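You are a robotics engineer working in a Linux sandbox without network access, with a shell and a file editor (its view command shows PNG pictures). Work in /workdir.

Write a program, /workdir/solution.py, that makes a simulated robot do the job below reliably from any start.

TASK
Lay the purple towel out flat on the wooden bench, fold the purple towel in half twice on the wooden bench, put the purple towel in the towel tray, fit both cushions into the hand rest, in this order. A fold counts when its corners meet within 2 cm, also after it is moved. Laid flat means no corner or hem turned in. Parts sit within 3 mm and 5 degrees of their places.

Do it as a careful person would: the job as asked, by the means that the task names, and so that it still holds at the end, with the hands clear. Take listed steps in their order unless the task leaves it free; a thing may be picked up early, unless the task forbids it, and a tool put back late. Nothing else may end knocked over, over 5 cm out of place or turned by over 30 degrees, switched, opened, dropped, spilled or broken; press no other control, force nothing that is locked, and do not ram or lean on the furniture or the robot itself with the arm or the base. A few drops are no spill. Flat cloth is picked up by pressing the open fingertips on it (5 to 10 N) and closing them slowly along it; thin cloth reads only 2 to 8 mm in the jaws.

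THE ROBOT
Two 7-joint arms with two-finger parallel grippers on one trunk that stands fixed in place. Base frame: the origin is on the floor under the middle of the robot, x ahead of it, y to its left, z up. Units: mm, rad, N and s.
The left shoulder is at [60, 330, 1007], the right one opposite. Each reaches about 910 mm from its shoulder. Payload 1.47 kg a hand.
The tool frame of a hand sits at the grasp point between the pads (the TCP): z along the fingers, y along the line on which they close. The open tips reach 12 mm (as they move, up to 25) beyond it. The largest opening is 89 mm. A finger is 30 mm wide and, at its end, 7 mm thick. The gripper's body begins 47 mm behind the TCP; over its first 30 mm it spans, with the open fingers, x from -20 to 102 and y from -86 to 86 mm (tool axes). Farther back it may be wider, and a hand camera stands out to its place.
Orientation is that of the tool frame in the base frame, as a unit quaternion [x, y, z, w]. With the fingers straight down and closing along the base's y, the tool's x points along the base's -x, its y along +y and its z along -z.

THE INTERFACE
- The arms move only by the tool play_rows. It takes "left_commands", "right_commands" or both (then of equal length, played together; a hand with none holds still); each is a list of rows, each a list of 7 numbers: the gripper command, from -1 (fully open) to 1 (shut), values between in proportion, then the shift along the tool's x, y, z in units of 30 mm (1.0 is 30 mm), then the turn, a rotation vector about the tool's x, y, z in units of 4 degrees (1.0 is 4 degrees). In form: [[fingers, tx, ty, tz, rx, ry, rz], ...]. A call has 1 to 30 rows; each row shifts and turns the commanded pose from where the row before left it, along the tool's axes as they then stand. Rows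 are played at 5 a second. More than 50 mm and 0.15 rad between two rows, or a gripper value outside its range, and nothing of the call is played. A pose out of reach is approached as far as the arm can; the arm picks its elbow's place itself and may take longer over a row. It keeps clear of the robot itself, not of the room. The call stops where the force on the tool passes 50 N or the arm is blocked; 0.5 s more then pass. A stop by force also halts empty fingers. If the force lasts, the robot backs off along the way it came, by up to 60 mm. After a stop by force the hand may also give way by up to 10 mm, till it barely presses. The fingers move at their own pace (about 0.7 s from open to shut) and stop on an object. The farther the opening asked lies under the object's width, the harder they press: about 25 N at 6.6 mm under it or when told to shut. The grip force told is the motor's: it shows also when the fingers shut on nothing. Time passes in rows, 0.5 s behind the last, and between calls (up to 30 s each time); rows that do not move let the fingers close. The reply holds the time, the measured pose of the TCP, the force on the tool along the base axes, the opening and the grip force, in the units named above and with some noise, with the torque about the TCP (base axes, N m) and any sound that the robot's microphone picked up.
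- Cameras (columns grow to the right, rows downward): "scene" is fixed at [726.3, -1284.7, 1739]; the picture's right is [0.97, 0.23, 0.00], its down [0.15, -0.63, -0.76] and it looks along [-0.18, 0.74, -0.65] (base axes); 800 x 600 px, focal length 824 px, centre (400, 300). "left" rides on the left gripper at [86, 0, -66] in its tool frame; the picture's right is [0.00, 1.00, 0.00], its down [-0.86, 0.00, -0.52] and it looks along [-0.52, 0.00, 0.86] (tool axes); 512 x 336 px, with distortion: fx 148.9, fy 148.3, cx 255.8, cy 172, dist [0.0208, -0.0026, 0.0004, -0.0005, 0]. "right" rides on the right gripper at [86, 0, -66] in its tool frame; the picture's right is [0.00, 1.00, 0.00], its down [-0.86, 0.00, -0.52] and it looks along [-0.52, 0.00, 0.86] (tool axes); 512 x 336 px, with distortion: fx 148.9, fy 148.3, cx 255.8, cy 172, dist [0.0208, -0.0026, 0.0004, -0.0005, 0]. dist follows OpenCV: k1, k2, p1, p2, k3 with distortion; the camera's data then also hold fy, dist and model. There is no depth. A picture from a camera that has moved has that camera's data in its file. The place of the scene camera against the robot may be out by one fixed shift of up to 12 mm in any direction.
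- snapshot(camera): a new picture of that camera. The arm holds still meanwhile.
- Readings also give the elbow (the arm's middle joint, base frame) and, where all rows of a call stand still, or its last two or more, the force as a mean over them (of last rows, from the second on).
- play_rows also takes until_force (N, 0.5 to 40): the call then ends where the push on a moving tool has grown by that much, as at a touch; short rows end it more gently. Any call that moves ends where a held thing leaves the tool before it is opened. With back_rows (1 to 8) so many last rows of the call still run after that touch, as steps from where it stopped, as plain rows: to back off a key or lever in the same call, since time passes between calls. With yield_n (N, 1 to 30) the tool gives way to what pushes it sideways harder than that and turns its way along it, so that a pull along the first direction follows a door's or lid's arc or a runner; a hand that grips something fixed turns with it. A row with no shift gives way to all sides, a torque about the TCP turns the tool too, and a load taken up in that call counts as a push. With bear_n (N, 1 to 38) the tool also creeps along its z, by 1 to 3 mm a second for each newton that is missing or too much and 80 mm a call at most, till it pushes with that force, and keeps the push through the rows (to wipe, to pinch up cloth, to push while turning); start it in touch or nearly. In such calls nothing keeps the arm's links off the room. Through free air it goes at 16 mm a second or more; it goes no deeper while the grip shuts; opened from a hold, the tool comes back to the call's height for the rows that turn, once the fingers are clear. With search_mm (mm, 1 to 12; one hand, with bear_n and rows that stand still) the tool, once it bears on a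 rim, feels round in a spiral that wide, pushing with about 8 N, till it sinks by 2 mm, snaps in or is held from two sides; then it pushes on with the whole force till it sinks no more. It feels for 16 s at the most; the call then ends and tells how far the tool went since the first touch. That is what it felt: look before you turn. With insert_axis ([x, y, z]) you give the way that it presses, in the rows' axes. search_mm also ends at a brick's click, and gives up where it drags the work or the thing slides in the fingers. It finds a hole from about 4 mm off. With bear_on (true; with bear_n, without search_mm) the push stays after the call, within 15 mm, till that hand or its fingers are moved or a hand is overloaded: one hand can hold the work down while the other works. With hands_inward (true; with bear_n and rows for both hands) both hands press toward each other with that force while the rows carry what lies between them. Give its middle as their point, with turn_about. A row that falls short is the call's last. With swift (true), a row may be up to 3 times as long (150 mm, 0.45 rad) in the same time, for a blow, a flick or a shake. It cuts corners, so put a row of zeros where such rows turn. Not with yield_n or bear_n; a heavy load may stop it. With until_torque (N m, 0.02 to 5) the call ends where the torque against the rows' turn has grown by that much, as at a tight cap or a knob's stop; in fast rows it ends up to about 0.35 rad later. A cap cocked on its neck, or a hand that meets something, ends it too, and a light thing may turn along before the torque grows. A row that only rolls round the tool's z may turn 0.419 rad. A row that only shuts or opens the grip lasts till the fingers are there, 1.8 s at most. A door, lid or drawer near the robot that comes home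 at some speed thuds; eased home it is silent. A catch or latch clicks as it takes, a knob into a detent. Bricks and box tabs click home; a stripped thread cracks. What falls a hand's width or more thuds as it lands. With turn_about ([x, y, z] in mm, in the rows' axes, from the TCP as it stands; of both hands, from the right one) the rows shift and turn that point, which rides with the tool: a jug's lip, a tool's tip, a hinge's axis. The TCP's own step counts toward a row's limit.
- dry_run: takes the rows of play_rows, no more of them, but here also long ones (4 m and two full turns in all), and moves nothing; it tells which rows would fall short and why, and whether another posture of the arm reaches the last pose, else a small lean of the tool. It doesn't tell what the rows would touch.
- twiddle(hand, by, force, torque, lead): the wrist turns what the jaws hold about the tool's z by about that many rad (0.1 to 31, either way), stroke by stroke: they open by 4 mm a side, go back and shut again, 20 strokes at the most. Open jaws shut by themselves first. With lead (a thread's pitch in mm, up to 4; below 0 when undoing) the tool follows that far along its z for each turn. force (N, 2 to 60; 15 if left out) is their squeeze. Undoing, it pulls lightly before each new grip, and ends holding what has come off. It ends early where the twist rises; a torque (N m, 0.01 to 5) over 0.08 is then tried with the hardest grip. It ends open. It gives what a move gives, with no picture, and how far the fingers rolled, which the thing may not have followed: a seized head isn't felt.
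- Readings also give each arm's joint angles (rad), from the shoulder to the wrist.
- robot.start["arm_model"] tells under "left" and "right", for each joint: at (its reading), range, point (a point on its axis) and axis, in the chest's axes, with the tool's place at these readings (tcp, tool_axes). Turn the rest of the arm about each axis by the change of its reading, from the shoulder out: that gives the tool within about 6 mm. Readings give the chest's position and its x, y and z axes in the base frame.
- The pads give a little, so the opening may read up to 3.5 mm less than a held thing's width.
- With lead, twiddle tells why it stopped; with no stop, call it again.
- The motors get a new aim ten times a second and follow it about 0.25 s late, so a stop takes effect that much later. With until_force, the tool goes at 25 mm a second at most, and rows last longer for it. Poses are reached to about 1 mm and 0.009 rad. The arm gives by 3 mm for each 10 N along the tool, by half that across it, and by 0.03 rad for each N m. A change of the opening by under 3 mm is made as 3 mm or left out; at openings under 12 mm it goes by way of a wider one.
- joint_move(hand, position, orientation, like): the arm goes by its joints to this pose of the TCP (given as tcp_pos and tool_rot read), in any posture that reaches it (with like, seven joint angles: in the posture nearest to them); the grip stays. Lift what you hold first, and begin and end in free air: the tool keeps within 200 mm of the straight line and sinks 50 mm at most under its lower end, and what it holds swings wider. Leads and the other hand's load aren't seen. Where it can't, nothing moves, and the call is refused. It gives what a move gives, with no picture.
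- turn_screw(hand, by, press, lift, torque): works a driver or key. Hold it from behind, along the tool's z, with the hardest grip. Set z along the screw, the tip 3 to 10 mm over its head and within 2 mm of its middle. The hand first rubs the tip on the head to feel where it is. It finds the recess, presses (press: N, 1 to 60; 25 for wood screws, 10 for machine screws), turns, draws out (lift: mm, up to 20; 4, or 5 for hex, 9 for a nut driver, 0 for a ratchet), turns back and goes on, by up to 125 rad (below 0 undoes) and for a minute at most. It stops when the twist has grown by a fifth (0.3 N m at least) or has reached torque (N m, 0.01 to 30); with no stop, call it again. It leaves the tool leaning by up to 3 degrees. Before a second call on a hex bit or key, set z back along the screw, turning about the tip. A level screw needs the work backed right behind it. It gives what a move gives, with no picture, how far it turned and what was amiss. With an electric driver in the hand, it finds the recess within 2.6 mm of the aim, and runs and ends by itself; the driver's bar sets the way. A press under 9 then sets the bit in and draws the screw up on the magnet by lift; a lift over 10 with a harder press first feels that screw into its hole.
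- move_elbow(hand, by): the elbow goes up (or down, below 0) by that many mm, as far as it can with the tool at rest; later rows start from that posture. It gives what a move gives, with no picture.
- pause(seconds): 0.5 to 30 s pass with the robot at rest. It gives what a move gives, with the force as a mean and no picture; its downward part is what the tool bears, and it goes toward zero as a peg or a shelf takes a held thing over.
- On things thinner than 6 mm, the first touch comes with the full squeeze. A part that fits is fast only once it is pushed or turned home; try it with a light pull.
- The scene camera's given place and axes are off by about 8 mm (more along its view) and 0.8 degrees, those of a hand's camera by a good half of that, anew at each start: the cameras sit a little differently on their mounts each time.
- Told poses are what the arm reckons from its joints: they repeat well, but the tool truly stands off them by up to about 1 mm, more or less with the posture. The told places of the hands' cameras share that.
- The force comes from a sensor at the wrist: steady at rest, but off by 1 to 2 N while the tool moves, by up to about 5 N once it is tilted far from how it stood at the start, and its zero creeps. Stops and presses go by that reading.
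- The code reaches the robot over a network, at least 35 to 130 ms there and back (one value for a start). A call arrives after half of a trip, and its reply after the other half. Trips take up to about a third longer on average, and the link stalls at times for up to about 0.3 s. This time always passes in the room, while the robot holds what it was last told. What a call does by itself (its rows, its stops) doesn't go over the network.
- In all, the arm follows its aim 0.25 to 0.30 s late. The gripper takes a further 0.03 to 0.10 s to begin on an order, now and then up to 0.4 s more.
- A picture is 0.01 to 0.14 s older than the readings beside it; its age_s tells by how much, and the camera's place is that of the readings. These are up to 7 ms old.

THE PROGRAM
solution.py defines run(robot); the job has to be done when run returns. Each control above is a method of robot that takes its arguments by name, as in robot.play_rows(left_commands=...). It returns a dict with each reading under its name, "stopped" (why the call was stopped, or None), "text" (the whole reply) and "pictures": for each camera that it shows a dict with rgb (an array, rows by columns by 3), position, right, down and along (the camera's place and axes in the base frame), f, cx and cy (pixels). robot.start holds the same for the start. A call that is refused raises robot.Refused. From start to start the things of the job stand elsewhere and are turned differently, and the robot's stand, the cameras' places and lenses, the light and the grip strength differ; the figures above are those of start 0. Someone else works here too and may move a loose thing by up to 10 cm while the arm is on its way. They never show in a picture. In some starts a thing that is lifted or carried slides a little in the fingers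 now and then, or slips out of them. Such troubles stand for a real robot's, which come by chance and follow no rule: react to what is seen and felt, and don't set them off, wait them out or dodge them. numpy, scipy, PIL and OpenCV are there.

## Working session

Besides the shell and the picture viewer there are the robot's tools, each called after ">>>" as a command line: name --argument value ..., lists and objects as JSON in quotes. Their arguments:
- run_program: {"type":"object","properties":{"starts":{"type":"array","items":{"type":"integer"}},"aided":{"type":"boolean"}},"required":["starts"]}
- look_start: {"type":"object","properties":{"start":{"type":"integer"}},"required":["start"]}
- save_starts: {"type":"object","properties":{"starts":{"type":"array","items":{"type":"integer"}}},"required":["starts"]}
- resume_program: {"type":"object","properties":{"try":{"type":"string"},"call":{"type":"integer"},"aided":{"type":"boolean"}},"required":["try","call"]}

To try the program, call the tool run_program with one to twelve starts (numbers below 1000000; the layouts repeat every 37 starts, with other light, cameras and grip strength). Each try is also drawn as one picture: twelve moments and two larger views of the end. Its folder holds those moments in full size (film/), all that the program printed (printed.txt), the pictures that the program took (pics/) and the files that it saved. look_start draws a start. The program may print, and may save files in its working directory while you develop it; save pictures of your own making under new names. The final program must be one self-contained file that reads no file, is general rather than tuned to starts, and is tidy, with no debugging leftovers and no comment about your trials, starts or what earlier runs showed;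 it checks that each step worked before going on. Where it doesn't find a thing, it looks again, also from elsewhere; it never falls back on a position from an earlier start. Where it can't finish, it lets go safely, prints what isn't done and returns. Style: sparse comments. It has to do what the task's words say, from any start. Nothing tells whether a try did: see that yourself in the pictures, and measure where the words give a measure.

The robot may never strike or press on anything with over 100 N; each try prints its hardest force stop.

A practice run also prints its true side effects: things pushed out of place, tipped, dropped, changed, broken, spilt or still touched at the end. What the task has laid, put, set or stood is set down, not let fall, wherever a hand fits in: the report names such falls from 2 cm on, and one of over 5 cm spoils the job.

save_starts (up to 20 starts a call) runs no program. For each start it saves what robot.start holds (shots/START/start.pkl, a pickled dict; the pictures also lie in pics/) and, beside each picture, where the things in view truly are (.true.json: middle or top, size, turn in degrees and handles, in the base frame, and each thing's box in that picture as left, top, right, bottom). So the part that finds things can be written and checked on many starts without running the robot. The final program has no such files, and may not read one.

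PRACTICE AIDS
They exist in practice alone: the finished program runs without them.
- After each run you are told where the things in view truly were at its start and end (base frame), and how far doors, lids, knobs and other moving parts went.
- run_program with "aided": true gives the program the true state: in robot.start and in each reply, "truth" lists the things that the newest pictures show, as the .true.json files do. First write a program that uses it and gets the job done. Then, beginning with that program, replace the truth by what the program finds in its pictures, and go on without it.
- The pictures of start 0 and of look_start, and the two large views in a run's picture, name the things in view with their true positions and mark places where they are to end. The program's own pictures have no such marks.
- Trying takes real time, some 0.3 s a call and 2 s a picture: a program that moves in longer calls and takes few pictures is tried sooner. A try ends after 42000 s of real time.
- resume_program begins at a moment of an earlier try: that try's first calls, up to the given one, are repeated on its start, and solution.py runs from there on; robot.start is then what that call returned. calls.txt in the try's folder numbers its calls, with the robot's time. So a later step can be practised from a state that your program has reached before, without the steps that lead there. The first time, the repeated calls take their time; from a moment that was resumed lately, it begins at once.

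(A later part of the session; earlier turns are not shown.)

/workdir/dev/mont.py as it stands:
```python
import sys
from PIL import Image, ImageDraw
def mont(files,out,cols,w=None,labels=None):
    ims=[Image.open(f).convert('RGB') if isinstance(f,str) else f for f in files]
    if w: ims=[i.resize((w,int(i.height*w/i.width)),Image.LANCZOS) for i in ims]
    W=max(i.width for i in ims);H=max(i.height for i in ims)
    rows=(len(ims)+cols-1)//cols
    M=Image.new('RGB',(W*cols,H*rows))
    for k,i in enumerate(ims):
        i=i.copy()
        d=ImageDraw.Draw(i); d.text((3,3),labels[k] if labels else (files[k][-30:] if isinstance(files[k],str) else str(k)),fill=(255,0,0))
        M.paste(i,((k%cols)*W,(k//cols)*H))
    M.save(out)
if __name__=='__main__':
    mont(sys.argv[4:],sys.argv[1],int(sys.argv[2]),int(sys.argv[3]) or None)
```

View /workdir/view/a.png

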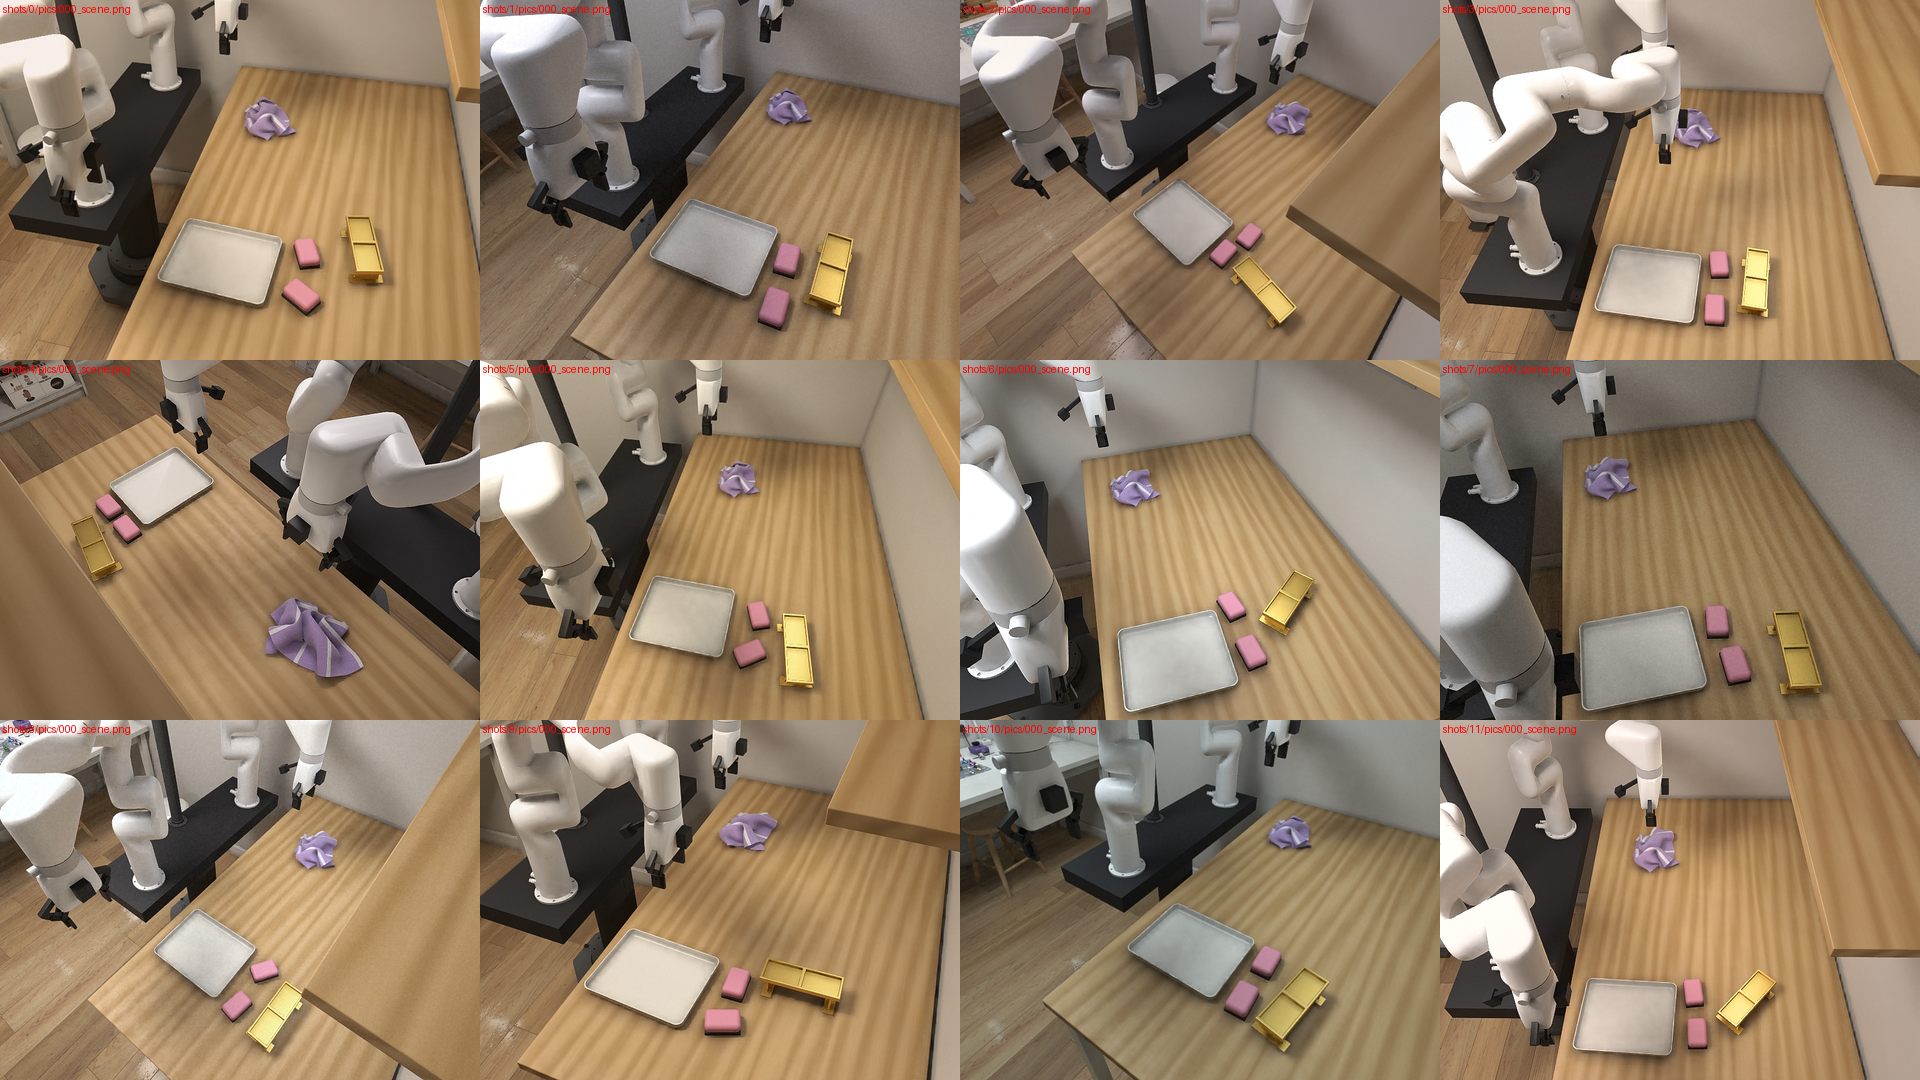

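View /workdir/view/b.png

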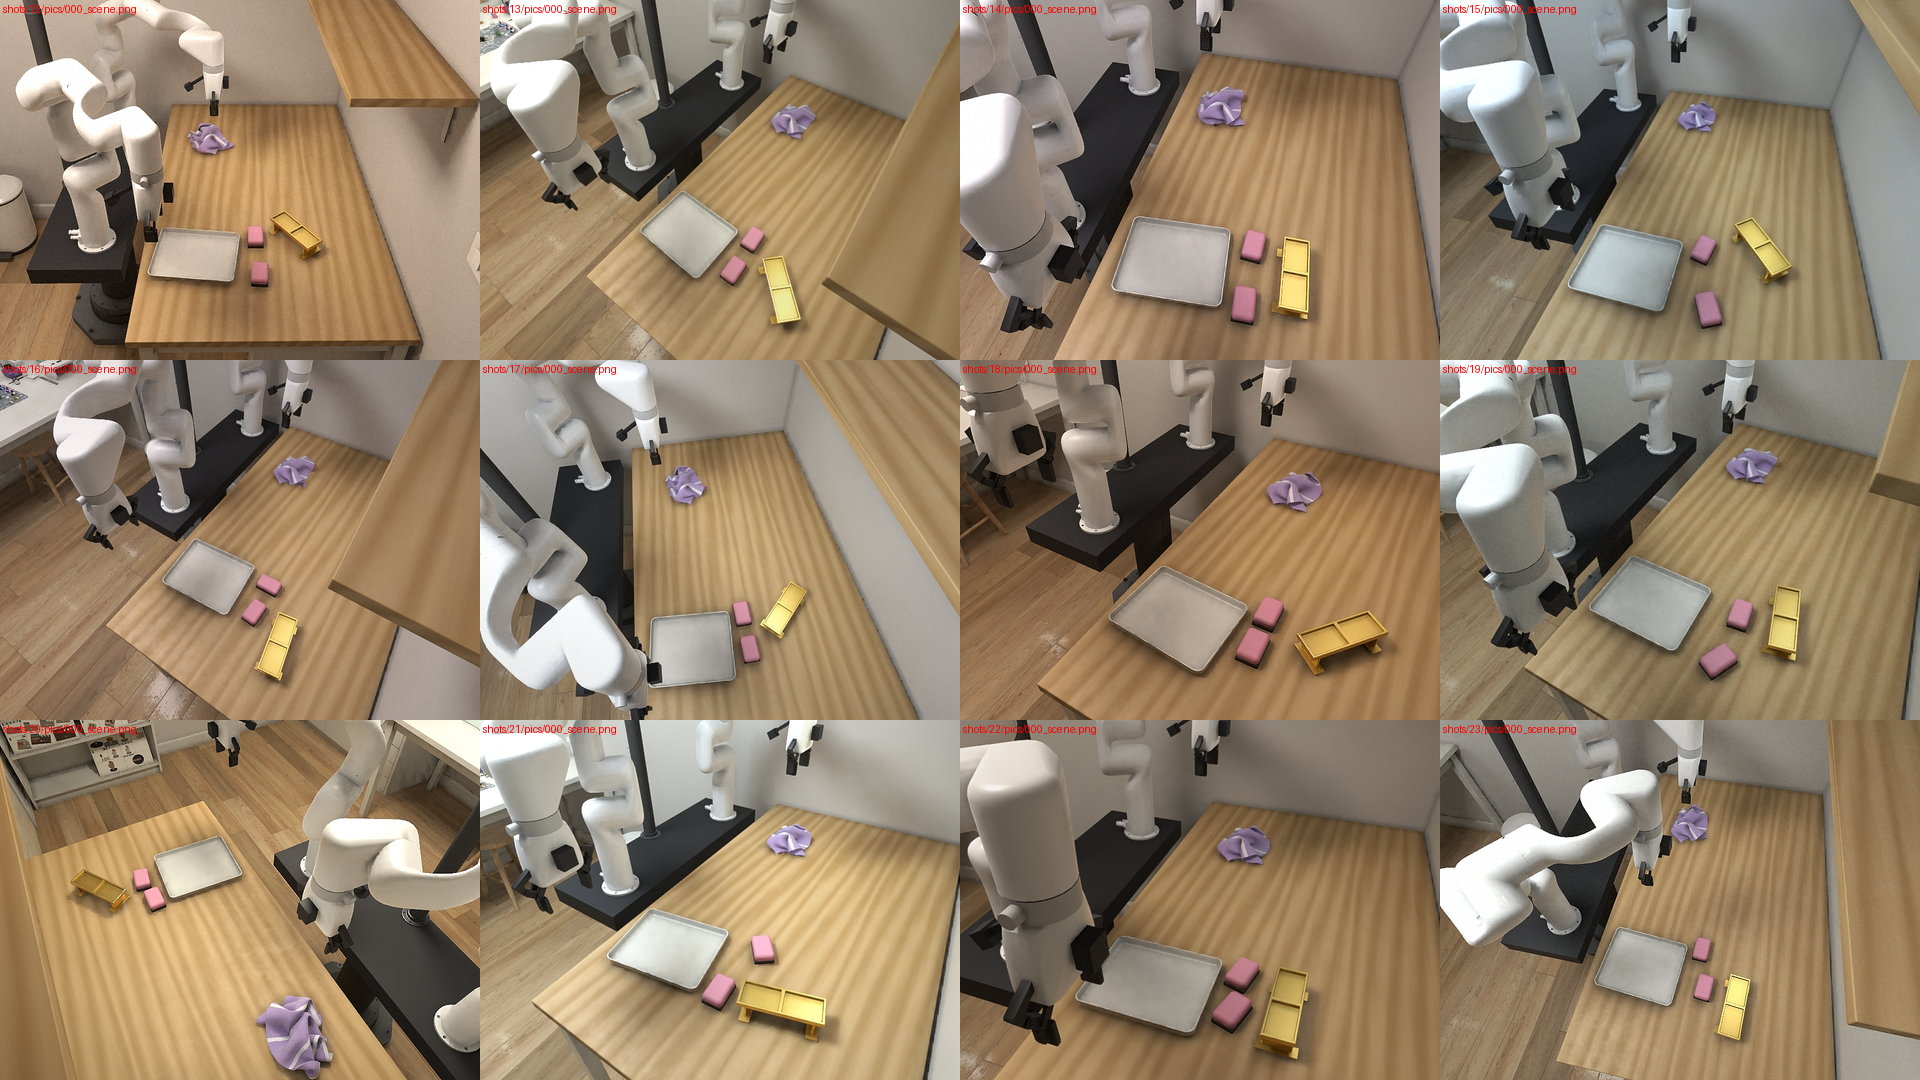

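View /workdir/view/c.png

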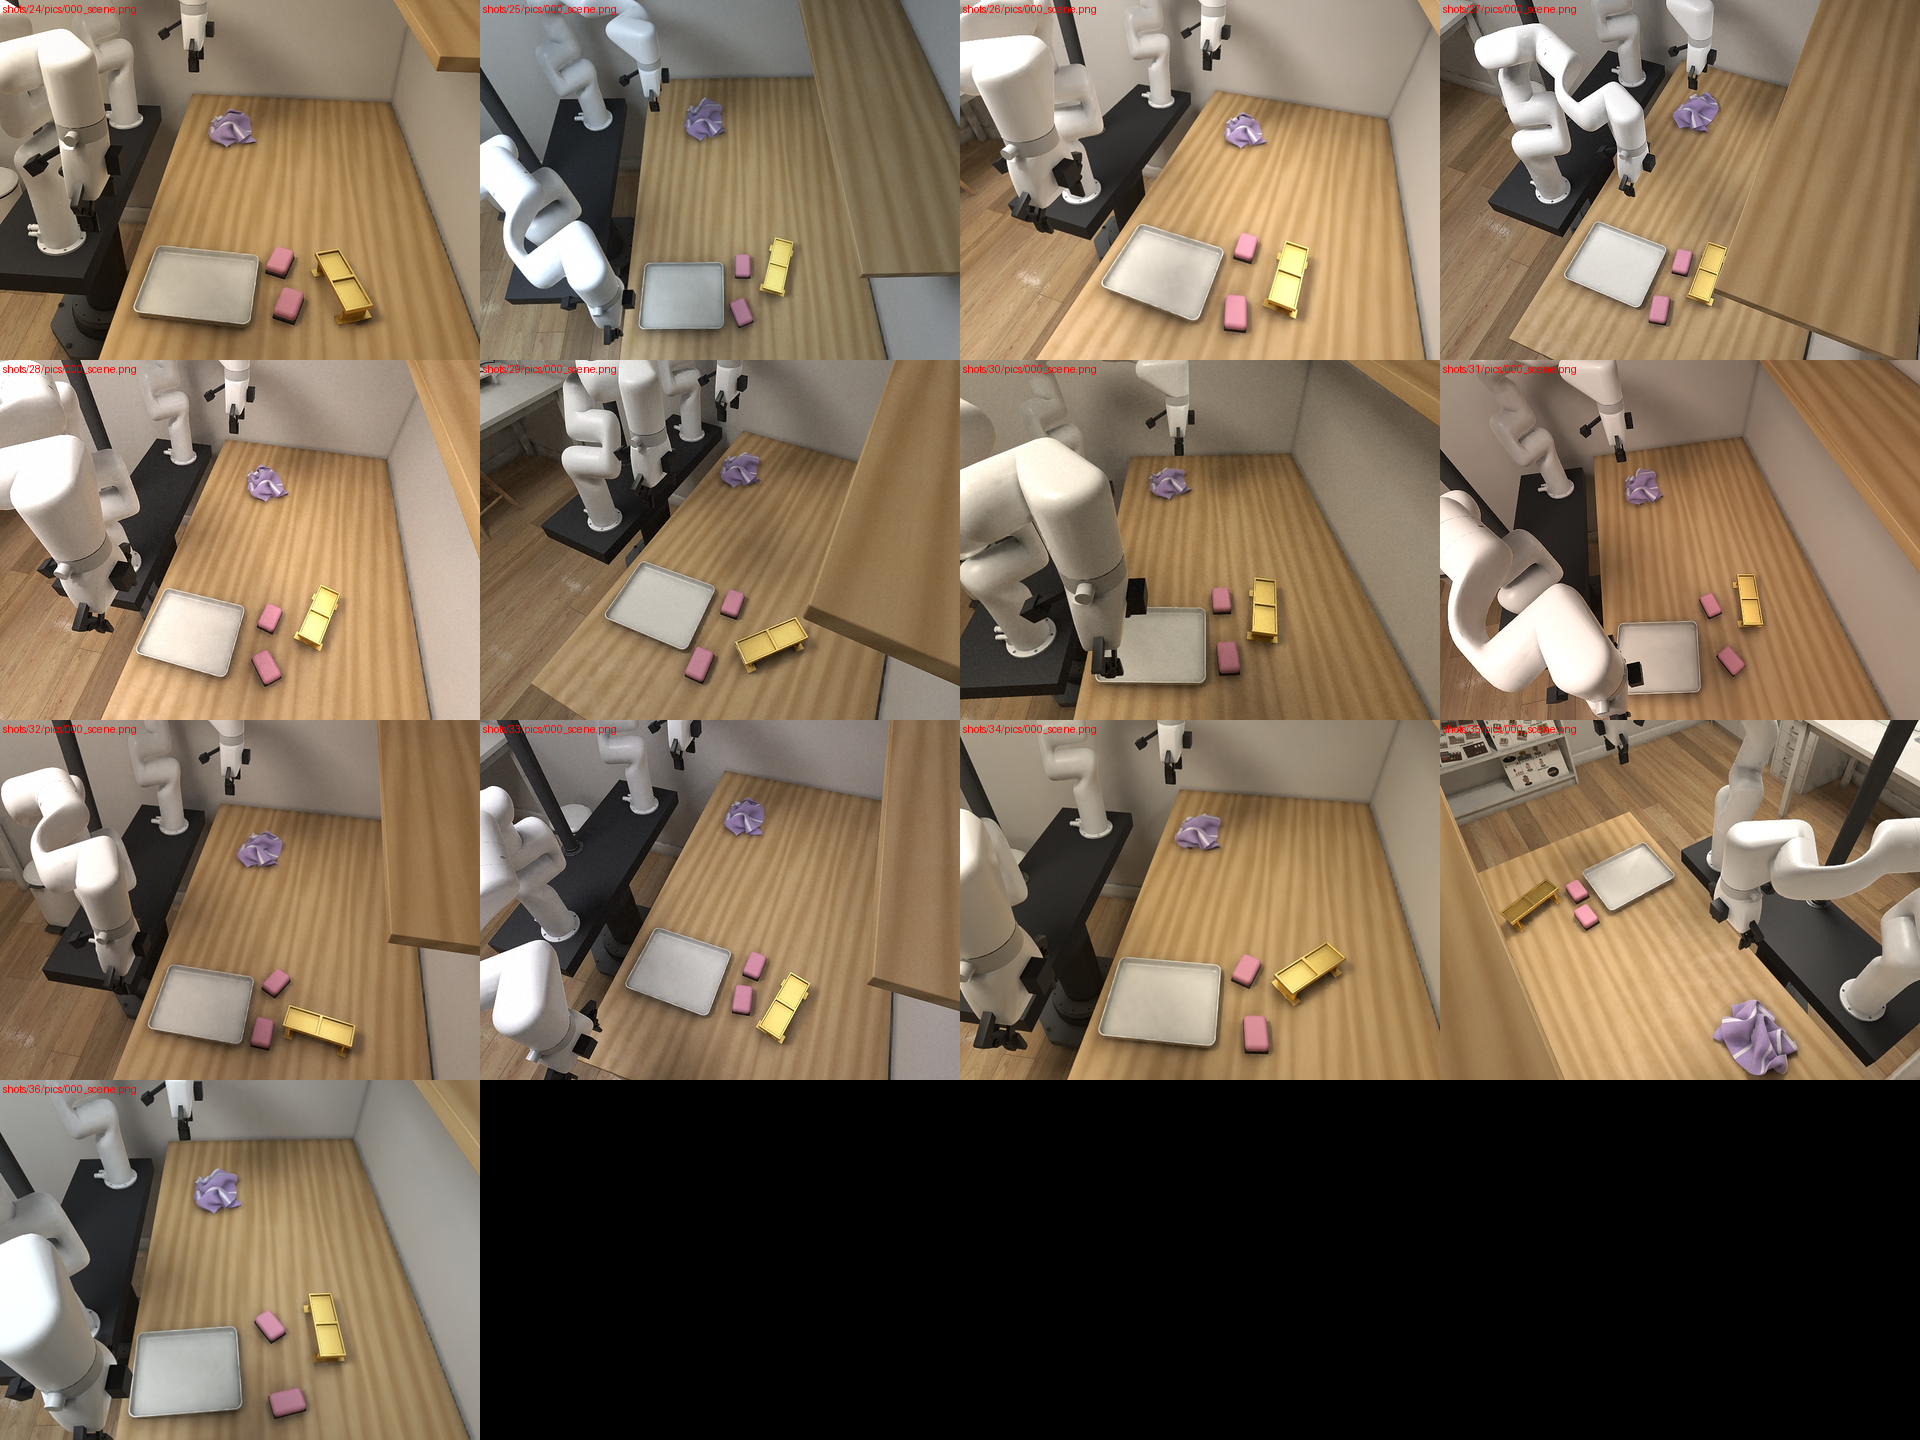

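```bash
cd /workdir; python3 - <<'E'
import json
from PIL import Image
import sys; sys.path.insert(0,'dev')
from mont import mont
ims=[];lab=[]
for s in [0,4,20,35]:
  for c in ['scene','left']:
    t=json.load(open(f'shots/{s}/pics/000_{c}.true.json'))['things']
    b=[o for o in t if o['name']=='purple towel'][0]['box']
    cx,cy=(b[0]+b[2])//2,(b[1]+b[3])//2; r=int(max(b[2]-b[0],b[3]-b[1])*0.6)
    ims.append(Image.open(f'shots/{s}/pics/000_{c}.png').crop((cx-r,cy-r,cx+r,cy+r)).resize((450,450),Image.BICUBIC)); lab.append(f'{s} {c}')
mont(ims,'view/a.png',4,None,lab)
E
cat > dev/lib0.py <<'E'
import numpy as np, cv2, pickle, time
from scipy.spatial.transform import Rotation as Rot

DOWN = np.diag([-1.0, 1.0, -1.0])

def rz(a):
    return Rot.from_euler('z', a).as_matrix()

def down(yaw=0.0, tilt=0.0):
    """fingers down; tilt>0 points the fingers away from the camera side"""
    return rz(yaw) @ DOWN @ Rot.from_euler('y', -tilt).as_matrix()

class Bot:
    def __init__(s, robot):
        s.r = robot
        s.last = robot.start
        s.grip = {h: 1 - 2 * min(robot.start[h + '_gripper_width'], 89) / 89 for h in ('left', 'right')}
    def pos(s, h): return np.array(s.last[h + '_tcp_pos'], float)
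    def rot(s, h): return Rot.from_quat(s.last[h + '_tool_rot']).as_matrix()
    def play(s, **k):
        t=time.time()
        s.last = s.r.play_rows(**k)
        if s.last['stopped']: print('STOP', s.last['stopped'])
        return s.last
    def rows(s, h, poses, grips):
        p, R = s.pos(h), s.rot(h)
        out = []
        for (q, Q), g in zip(poses, grips):
            out.append([float(g)] + list(R.T @ (q - p) / 30) + list(np.degrees(Rot.from_matrix(R.T @ Q).as_rotvec()) / 4))
            p, R = q, Q
        return out
    def move(s, goals, step=40, grip=None, **kw):
        """goals: {hand:(pos,R)}"""
        for _ in range(4):
            n = 1
            for h, (q, Q) in goals.items():
                Q = s.rot(h) if Q is None else Q
                n = max(n, int(np.ceil(np.linalg.norm(np.array(q) - s.pos(h)) / step)), int(np.ceil(Rot.from_matrix(s.rot(h).T @ Q).magnitude() / 0.13)))
            cmd = {}
            for h, (q, Q) in goals.items():
                p, R = s.pos(h), s.rot(h)
                Q = R if Q is None else Q
                w = Rot.from_matrix(R.T @ Q).as_rotvec()
                poses = [(p + (np.array(q) - p) * k / n, R @ Rot.from_rotvec(w * k / n).as_matrix()) for k in range(1, min(n, 30) + 1)]
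                if grip is not None: s.grip[h] = grip
                cmd[h + '_commands'] = s.rows(h, poses, [s.grip[h]] * len(poses))
            s.play(**cmd, **kw)
            if n <= 30 or s.last['stopped']: break
        return s.last
    def snap(s, c):
        s.last = s.r.snapshot(camera=c)
        return s.last['pictures'][c]
def thing(rep, name):
    t = rep['truth']
    if isinstance(t, dict): t = t.get('things', t)
    return [o for o in t if o['name'] == name]
E
cat dev/lib0.py > solution.py; cat >> solution.py <<'E'
def run(robot):
    b = Bot(robot)
    print(robot.start['truth'])
    T = np.array(thing(robot.start,'purple towel')[0]['centre'])
    H = np.array(thing(robot.start,'hand rest')[0]['centre'])
    C = np.array(thing(robot.start,'cushion')[0]['centre'])
    t=time.time()
    r=b.move({'left':(T+[40,0,140],down(0,0.5)),'right':(C+[0,0,130],down(0,0.2))})
    print(r['text'], r.keys(), r['pictures'].keys(), time.time()-t)
    for c in ['left','right','scene']:
        t=time.time(); b.snap(c); print(time.time()-t, b.last['time_s'])
    print(b.last['text'])
    b.move({'left':(T+[0,0,100],down(0,0.0)),'right':(H+[-20,0,120],down(0,0.2))})
    for c in ['left','right']: b.snap(c)
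    b.move({'right':(H+[-60,0,50],down(0,0.4))})
    b.snap('right')
    b.move({'right':(C+[-60,0,100],down(0,0.4))})
    b.move({'right':(C+[-30,0,30],down(0,0.4))})
    b.snap('right')
    print(b.last['text'])
E
```

```text
(no output)
```

View /workdir/view/a.png

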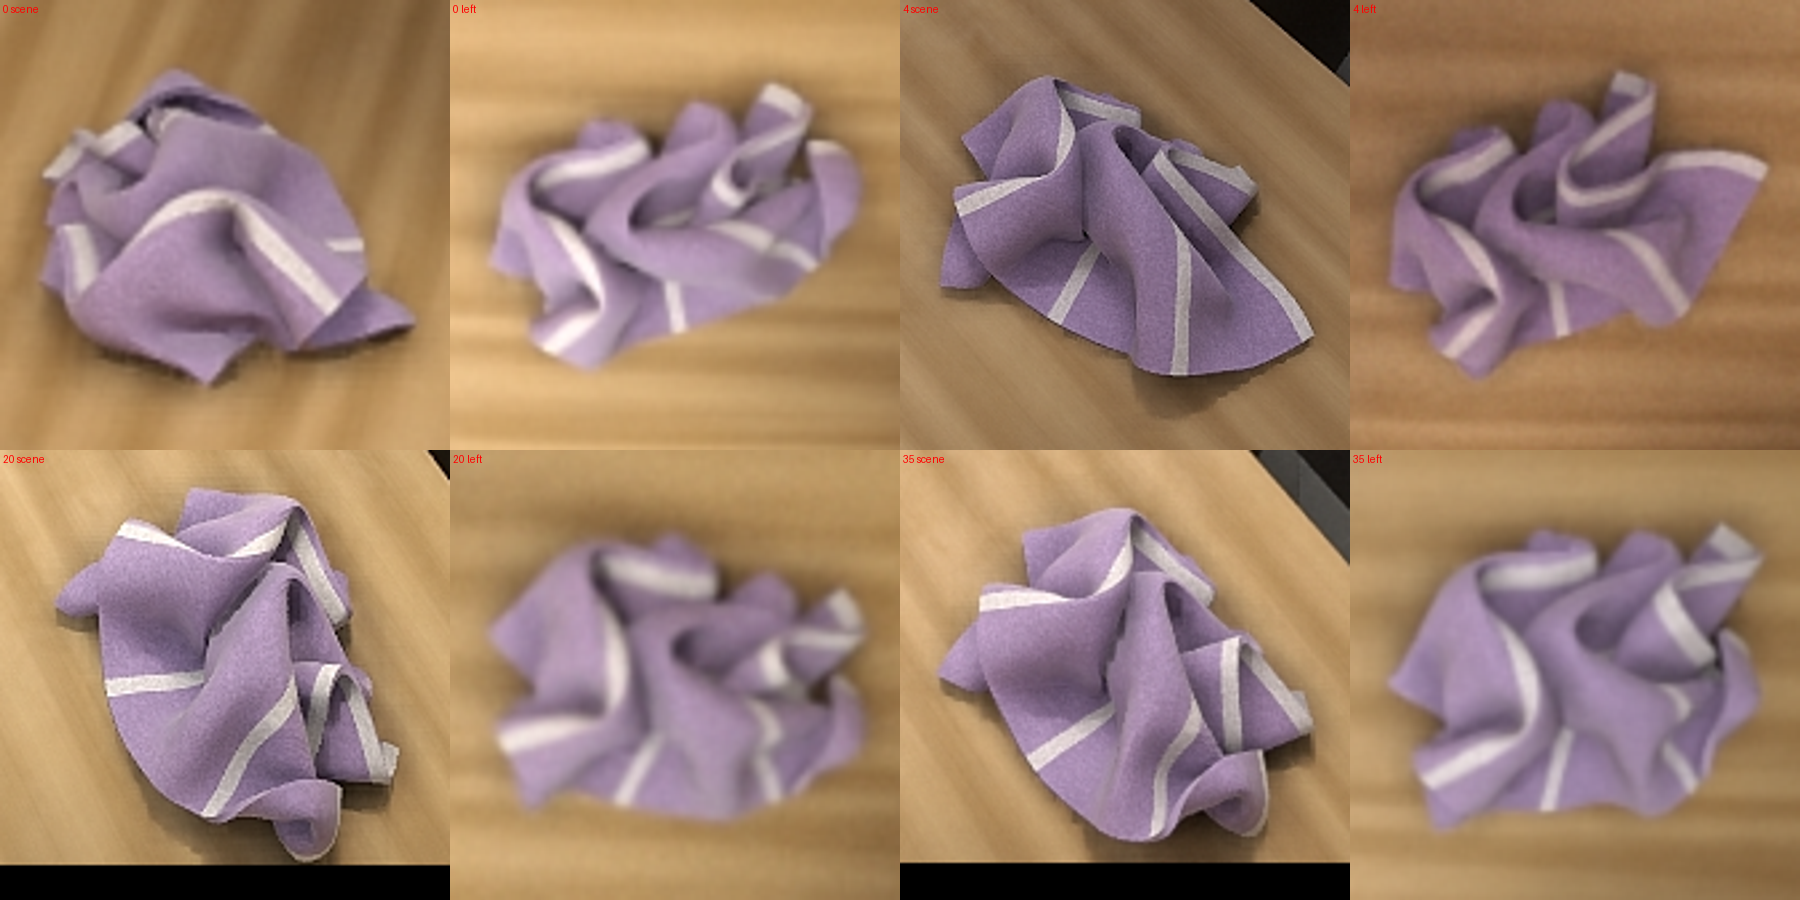

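```bash
cd /workdir; cat dev/lib0.py > solution.py; cat >> solution.py <<'E'
def run(robot):
    b = Bot(robot)
    print(robot.start['truth'])
    T = np.array(thing(robot.start,'purple towel')[0]['centre'])
    H = np.array(thing(robot.start,'hand rest')[0]['centre'])
    C = np.array(thing(robot.start,'cushion')[0]['centre'])
    t=time.time()
    r=b.move({'left':(T+[20,0,130],down(0,-0.5)),'right':(C+[0,0,130],down(0,-0.2))})
    print(r['text'], r.keys(), r['pictures'].keys(), time.time()-t)
    for c in ['left','right','scene']:
        t=time.time(); b.snap(c); print(time.time()-t, b.last['time_s'])
    print(b.last['text'])
    b.move({'left':(T+[0,0,100],down(0,0.0)),'right':(H+[-40,0,120],down(0,0.0))})
    for c in ['left','right']: b.snap(c)
    b.move({'right':(H+[-60,0,50],down(0,0.3))})
    b.snap('right')
    b.move({'right':(C+[-30,0,100],down(0,0.3))})
    b.move({'right':(C+[-30,0,35],down(0,0.3))})
    b.snap('right')
    print(b.last['text'])
E
```

```text
(no output)
```

>>> run_program --starts '[0]' --aided true

```text
start 0: the program crashed; ended at 4 s after 2 calls; force stops 0; side effects: none; picture: runs/003_start0/film.png
truly, at the start (base frame, mm): purple towel middle [491.0, 141.0, 762.0], its own corners [[407.0, 194.0, 743.0], [494.0, 86.0, 743.0], [607.0, 109.0, 743.0], [438.0, 219.0, 755.0]], 26% lying open; wooden bench top [730.0, -145.0, 740.0], turned 90.0 degrees; mani tray top [500.0, -501.0, 744.0], turned -94.0 degrees; hand rest middle [845.0, -401.0, 769.0], turned -79.0 degrees; cushion middle [708.0, -434.0, 756.0], turned -70.0 degrees; cushion middle [711.0, -568.0, 756.0], turned -34.0 degrees; towel tray middle [500.0, -501.0, 751.0], turned -94.0 degrees
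truly, at the end (base frame, mm): purple towel middle [491.0, 141.0, 762.0], its own corners [[407.0, 194.0, 743.0], [494.0, 86.0, 743.0], [607.0, 109.0, 743.0], [438.0, 219.0, 755.0]], 26% lying open; wooden bench top [730.0, -145.0, 740.0], turned 90.0 degrees; mani tray top [500.0, -501.0, 744.0], turned -94.0 degrees; hand rest middle [845.0, -401.0, 769.0], turned -79.0 degrees; cushion middle [708.0, -434.0, 756.0], turned -70.0 degrees; cushion middle [711.0, -568.0, 756.0], turned -34.0 degrees; towel tray middle [500.0, -501.0, 751.0], turned -94.0 degrees
tray', 'top': [500.0, -501.0, 744.0], 'size': [208.0, 258.0], 'yaw': -94.0}, {'name': 'hand rest', 'centre': [845.0, -401.0, 769.0], 'size': [188.0, 84.0, 58.0], 'yaw': -79.0, 'tilt': 0, 'foot_top_z': [740.0, 798.0]}, {'name': 'cushion', 'centre': [708.0, -434.0, 756.0], 'size': [81.0, 53.0, 33.0], 'yaw': -70.0, 'tilt': 0, 'foot_top_z': [740.0, 773.0]}, {'name': 'cushion', 'centre': [711.0, -568.0, 756.0], 'size': [81.0, 53.0, 33.0], 'yaw': -34.0, 'tilt': 0, 'foot_top_z': [740.0, 773.0]}, {'name': 'towel tray', 'centre': [500.0, -501.0, 751.0], 'size': [220.0, 270.0, 22.0], 'yaw': -94.0, 'tilt': 0, 'foot_top_z': [740.0, 762.0]}]
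time_s: 4.3
left_tcp_pos: [510.6, 140.5, 891.3]
left_tool_rot: [0.0, 0.969, 0.001, -0.248]
left_contact_force: [0.6, -0.8, -1.1]
left_wrist_torque: [0.15, 0.16, -0.07]
left_gripper_width: 88.7
left_gripper_force: 0.0
left_joint angles: [0.347, 0.529, -0.033, 1.525, 0.164, 1.569, -2.866]
left_elbow: [242.0, 265.9, 1233.0]
right_tcp_pos: [707.7, -434.6, 886.6]
right_tool_rot: [0.001, 0.995, -0.002, -0.1]
right_contact_force: [0.2, -0.2, 0.4]
right_wrist_torque: [0.01, 0.01, -0.02]
right_gripper_width: 88.7
right_gripper_force: 0.1
right_joint angles: [-0.113, 1.056, -0.101, 0.634, 0.051, 1.651, 2.971]
right_elbow: [338.0, -366.9, 1105.8]
left joints allow a turn about the tool's z of: [0.175, -6.283]
right joints allow a turn about the tool's z of: [0.175, -6.109]
chest position: [0.1, 0.1, 1007.1]
chest axes: [[1.0, 0.0, 0.0], [0.0, 1.0, 0.0], [0.0, 0.0, 1.0]] dict_keys(['stopped', 'text', 'time_s', 'left_tcp_pos', 'left_tool_rot', 'left_contact_force', 'left_wrist_torque', 'left_gripper_width', 'left_gripper_force', 'left_joint angles', 'left_elbow', 'right_tcp_pos', 'right_tool_rot', 'right_contact_force', 'right_wrist_torque', 'right_gripper_width', 'right_gripper_force', 'right_joint angles', 'right_elbow', "left joints allow a turn about the tool's z of", "right joints allow a turn about the tool's z of", 'chest position', 'chest axes', 'truth', 'pictures']) dict_keys([]) 9.855915307998657
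Traceback (most recent call last):
  File "solution.py", line 67, in run
    t=time.time(); b.snap(c); print(time.time()-t, b.last['time_s'])
                                                   ~~~~~~^^^^^^^^^^
KeyError: 'time_s'
```

```bash
cd /workdir; ls -R | grep -v 000_ | grep -v -e '^$' -e shots -e start.pkl -e '^pics$' | tail -60
```

```text
solution.py
./runs/003_start0/film:
00_0s.png
01_0s.png
02_0s.png
03_0s.png
04_0s.png
05_0s.png
06_4s.png
07_4s.png
08_4s.png
09_4s.png
10_4s.png
11_4s.png
./runs/003_start0/pics:
002_left.json
002_left.png
0
1
10
11
12
13
14
15
16
17
18
19
2
20
21
22
23
24
25
26
27
28
29
3
30
31
32
33
34
35
36
4
5
6
7
8
9
./start0:
./start0/pics:
./view:
a.png
b.png
c.png
```

```bash
cd /workdir; sed -i "s/        s.last = s.r.snapshot(camera=c)/        s.shot = s.r.snapshot(camera=c)/; s/return s.last\['pictures'\]\[c\]/return s.shot['pictures'][c]/" dev/lib0.py solution.py; sed -i "s/print(time.time()-t, b.last\['time_s'\])/print(time.time()-t, b.shot.keys(), b.shot['text'])/" solution.py
```

```text
(no output)
```

>>> run_program --starts '[0]' --aided true

```text
start 0: the program ran to its end; ended at 10 s after 12 calls; force stops 0; side effects: none; picture: runs/004_start0/film.png
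truly, at the start (base frame, mm): purple towel middle [491.0, 141.0, 762.0], its own corners [[407.0, 194.0, 743.0], [494.0, 86.0, 743.0], [607.0, 109.0, 743.0], [438.0, 219.0, 755.0]], 26% lying open; wooden bench top [730.0, -145.0, 740.0], turned 90.0 degrees; mani tray top [500.0, -501.0, 744.0], turned -94.0 degrees; hand rest middle [845.0, -401.0, 769.0], turned -79.0 degrees; cushion middle [708.0, -434.0, 756.0], turned -70.0 degrees; cushion middle [711.0, -568.0, 756.0], turned -34.0 degrees; towel tray middle [500.0, -501.0, 751.0], turned -94.0 degrees
truly, at the end (base frame, mm): purple towel middle [491.0, 141.0, 762.0], its own corners [[407.0, 194.0, 743.0], [494.0, 86.0, 743.0], [607.0, 109.0, 743.0], [438.0, 219.0, 755.0]], 26% lying open; wooden bench top [730.0, -145.0, 740.0], turned 90.0 degrees; mani tray top [500.0, -501.0, 744.0], turned -94.0 degrees; hand rest middle [845.0, -401.0, 769.0], turned -79.0 degrees; cushion middle [708.0, -434.0, 756.0], turned -70.0 degrees; cushion middle [711.0, -568.0, 756.0], turned -34.0 degrees; towel tray middle [500.0, -501.0, 751.0], turned -94.0 degrees
 [0.0, 0.0, 1.0]] dict_keys(['stopped', 'text', 'time_s', 'left_tcp_pos', 'left_tool_rot', 'left_contact_force', 'left_wrist_torque', 'left_gripper_width', 'left_gripper_force', 'left_joint angles', 'left_elbow', 'right_tcp_pos', 'right_tool_rot', 'right_contact_force', 'right_wrist_torque', 'right_gripper_width', 'right_gripper_force', 'right_joint angles', 'right_elbow', "left joints allow a turn about the tool's z of", "right joints allow a turn about the tool's z of", 'chest position', 'chest axes', 'truth', 'pictures']) dict_keys([]) 10.967653512954712
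1.4049692153930664 dict_keys(['stopped', 'text', 'taken', 'truth', 'pictures']) taken
0.6911134719848633 dict_keys(['stopped', 'text', 'taken', 'truth', 'pictures']) taken
1.0973625183105469 dict_keys(['stopped', 'text', 'taken', 'truth', 'pictures']) taken
time_s: 4.3
left_tcp_pos: [510.6, 140.5, 891.3]
left_tool_rot: [0.0, 0.969, 0.001, -0.248]
left_contact_force: [0.6, -0.8, -1.1]
left_wrist_torque: [0.15, 0.16, -0.07]
left_gripper_width: 88.7
left_gripper_force: 0.0
left_joint angles: [0.347, 0.529, -0.033, 1.525, 0.164, 1.569, -2.866]
left_elbow: [242.0, 265.9, 1233.0]
right_tcp_pos: [707.7, -434.6, 886.6]
right_tool_rot: [0.001, 0.995, -0.002, -0.1]
right_contact_force: [0.2, -0.2, 0.4]
right_wrist_torque: [0.01, 0.01, -0.02]
right_gripper_width: 88.7
right_gripper_force: 0.1
right_joint angles: [-0.113, 1.056, -0.101, 0.634, 0.051, 1.651, 2.971]
right_elbow: [338.0, -366.9, 1105.8]
left joints allow a turn about the tool's z of: [0.175, -6.283]
right joints allow a turn about the tool's z of: [0.175, -6.109]
chest position: [0.1, 0.1, 1007.1]
chest axes: [[1.0, 0.0, 0.0], [0.0, 1.0, 0.0], [0.0, 0.0, 1.0]]
time_s: 10.4
left_tcp_pos: [506.3, 140.2, 884.7]
left_tool_rot: [-0.001, 0.982, 0.001, -0.187]
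left_contact_force: [0.2, -0.6, -0.6]
left_wrist_torque: [0.1, 0.05, -0.05]
left_gripper_width: 88.7
left_gripper_force: 0.1
left_joint angles: [0.374, 0.414, -0.037, 1.707, 0.14, 1.379, -2.854]
left_elbow: [214.9, 271.2, 1254.1]
right_tcp_pos: [678.5, -433.0, 791.2]
right_tool_rot: [0.0, 0.989, 0.002, 0.15]
right_contact_force: [-0.2, 0.1, 0.4]
right_wrist_torque: [0.0, -0.01, 0.01]
right_gripper_width: 88.7
right_gripper_force: 0.0
right_joint angles: [-0.077, 0.592, -0.098, 1.864, 0.262, 0.405, 2.768]
right_elbow: [266.1, -350.8, 1220.9]
right joints allow a turn about the tool's z of: [0.698, -6.283]
chest position: [0.1, 0.1, 1007.1]
chest axes: [[1.0, 0.0, 0.0], [0.0, 1.0, 0.0], [0.0, 0.0, 1.0]]
```

```bash
cd /workdir; ls runs runs/*/ runs/004*/pics; cat runs/004*/printed.txt | tail -70; cat runs/004*/calls.txt | cut -c1-200
```

```text
runs:
003_start0
004_start0

runs/003_start0/:
calls.txt
film
film.png
pics
printed.txt
solution.py

runs/004_start0/:
calls.txt
film
film.png
pics
printed.txt
solution.py

runs/004_start0/pics:
000_left.json
000_left.png
000_right.json
000_right.png
000_scene.json
000_scene.png
002_left.json
002_left.png
003_right.json
003_right.png
004_scene.json
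004_scene.png
006_left.json
006_left.png
007_right.json
007_right.png
009_right.json
009_right.png
013_right.json
013_right.png
[{'name': 'purple towel', 'centre': [491.0, 141.0, 762.0], 'corners': [[407.0, 194.0, 743.0], [479.0, 48.0, 759.0], [607.0, 109.0, 743.0], [512.0, 242.0, 760.0]], 'top_z': 807.0, 'own_corners': [[407.0, 194.0, 743.0], [494.0, 86.0, 743.0], [607.0, 109.0, 743.0], [438.0, 219.0, 755.0]], 'lies_open': 0.26}, {'name': 'wooden bench', 'top': [730.0, -145.0, 740.0], 'size': [1350.0, 800.0], 'yaw': 90.0}, {'name': 'mani tray', 'top': [500.0, -501.0, 744.0], 'size': [208.0, 258.0], 'yaw': -94.0}, {'name': 'hand rest', 'centre': [845.0, -401.0, 769.0], 'size': [188.0, 84.0, 58.0], 'yaw': -79.0, 'tilt': 0, 'foot_top_z': [740.0, 798.0]}, {'name': 'cushion', 'centre': [708.0, -434.0, 756.0], 'size': [81.0, 53.0, 33.0], 'yaw': -70.0, 'tilt': 0, 'foot_top_z': [740.0, 773.0]}, {'name': 'cushion', 'centre': [711.0, -568.0, 756.0], 'size': [81.0, 53.0, 33.0], 'yaw': -34.0, 'tilt': 0, 'foot_top_z': [740.0, 773.0]}, {'name': 'towel tray', 'centre': [500.0, -501.0, 751.0], 'size': [220.0, 270.0, 22.0], 'yaw': -94.0, 'tilt': 0, 'foot_top_z': [740.0, 762.0]}]
time_s: 4.3
left_tcp_pos: [510.6, 140.5, 891.3]
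left_tool_rot: [0.0, 0.969, 0.001, -0.248]
left_contact_force: [0.6, -0.8, -1.1]
left_wrist_torque: [0.15, 0.16, -0.07]
left_gripper_width: 88.7
left_gripper_force: 0.0
left_joint angles: [0.347, 0.529, -0.033, 1.525, 0.164, 1.569, -2.866]
left_elbow: [242.0, 265.9, 1233.0]
right_tcp_pos: [707.7, -434.6, 886.6]
right_tool_rot: [0.001, 0.995, -0.002, -0.1]
right_contact_force: [0.2, -0.2, 0.4]
right_wrist_torque: [0.01, 0.01, -0.02]
right_gripper_width: 88.7
right_gripper_force: 0.1
right_joint angles: [-0.113, 1.056, -0.101, 0.634, 0.051, 1.651, 2.971]
right_elbow: [338.0, -366.9, 1105.8]
left joints allow a turn about the tool's z of: [0.175, -6.283]
right joints allow a turn about the tool's z of: [0.175, -6.109]
chest position: [0.1, 0.1, 1007.1]
chest axes: [[1.0, 0.0, 0.0], [0.0, 1.0, 0.0], [0.0, 0.0, 1.0]] dict_keys(['stopped', 'text', 'time_s', 'left_tcp_pos', 'left_tool_rot', 'left_contact_force', 'left_wrist_torque', 'left_gripper_width', 'left_gripper_force', 'left_joint angles', 'left_elbow', 'right_tcp_pos', 'right_tool_rot', 'right_contact_force', 'right_wrist_torque', 'right_gripper_width', 'right_gripper_force', 'right_joint angles', 'right_elbow', "left joints allow a turn about the tool's z of", "right joints allow a turn about the tool's z of", 'chest position', 'chest axes', 'truth', 'pictures']) dict_keys([]) 10.967653512954712
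1.4049692153930664 dict_keys(['stopped', 'text', 'taken', 'truth', 'pictures']) taken
0.6911134719848633 dict_keys(['stopped', 'text', 'taken', 'truth', 'pictures']) taken
1.0973625183105469 dict_keys(['stopped', 'text', 'taken', 'truth', 'pictures']) taken
time_s: 4.3
left_tcp_pos: [510.6, 140.5, 891.3]
left_tool_rot: [0.0, 0.969, 0.001, -0.248]
left_contact_force: [0.6, -0.8, -1.1]
left_wrist_torque: [0.15, 0.16, -0.07]
left_gripper_width: 88.7
left_gripper_force: 0.0
left_joint angles: [0.347, 0.529, -0.033, 1.525, 0.164, 1.569, -2.866]
left_elbow: [242.0, 265.9, 1233.0]
right_tcp_pos: [707.7, -434.6, 886.6]
right_tool_rot: [0.001, 0.995, -0.002, -0.1]
right_contact_force: [0.2, -0.2, 0.4]
right_wrist_torque: [0.01, 0.01, -0.02]
right_gripper_width: 88.7
right_gripper_force: 0.1
right_joint angles: [-0.113, 1.056, -0.101, 0.634, 0.051, 1.651, 2.971]
right_elbow: [338.0, -366.9, 1105.8]
left joints allow a turn about the tool's z of: [0.175, -6.283]
right joints allow a turn about the tool's z of: [0.175, -6.109]
chest position: [0.1, 0.1, 1007.1]
chest axes: [[1.0, 0.0, 0.0], [0.0, 1.0, 0.0], [0.0, 0.0, 1.0]]
time_s: 10.4
left_tcp_pos: [506.3, 140.2, 884.7]
left_tool_rot: [-0.001, 0.982, 0.001, -0.187]
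left_contact_force: [0.2, -0.6, -0.6]
left_wrist_torque: [0.1, 0.05, -0.05]
left_gripper_width: 88.7
left_gripper_force: 0.1
left_joint angles: [0.374, 0.414, -0.037, 1.707, 0.14, 1.379, -2.854]
left_elbow: [214.9, 271.2, 1254.1]
right_tcp_pos: [678.5, -433.0, 791.2]
right_tool_rot: [0.0, 0.989, 0.002, 0.15]
right_contact_force: [-0.2, 0.1, 0.4]
right_wrist_torque: [0.0, -0.01, 0.01]
right_gripper_width: 88.7
right_gripper_force: 0.0
right_joint angles: [-0.077, 0.592, -0.098, 1.864, 0.262, 0.405, 2.768]
right_elbow: [266.1, -350.8, 1220.9]
right joints allow a turn about the tool's z of: [0.698, -6.283]
chest position: [0.1, 0.1, 1007.1]
chest axes: [[1.0, 0.0, 0.0], [0.0, 1.0, 0.0], [0.0, 0.0, 1.0]]
1 4.3 s play_rows
2 4.3 s snapshot
3 4.4 s snapshot
4 4.4 s snapshot
5 6.0 s play_rows
6 6.2 s snapshot
7 6.2 s snapshot
8 7.8 s play_rows
9 7.9 s snapshot
10 9.2 s play_rows
11 10.4 s play_rows
12 10.4 s snapshot
```

```bash
cd /workdir; P=runs/004_start0/pics; python3 dev/mont.py view/a.png 2 960 $P/002_left.png $P/006_left.png $P/003_right.png $P/007_right.png $P/009_right.png $P/013_right.png
```

```text
(no output)
```

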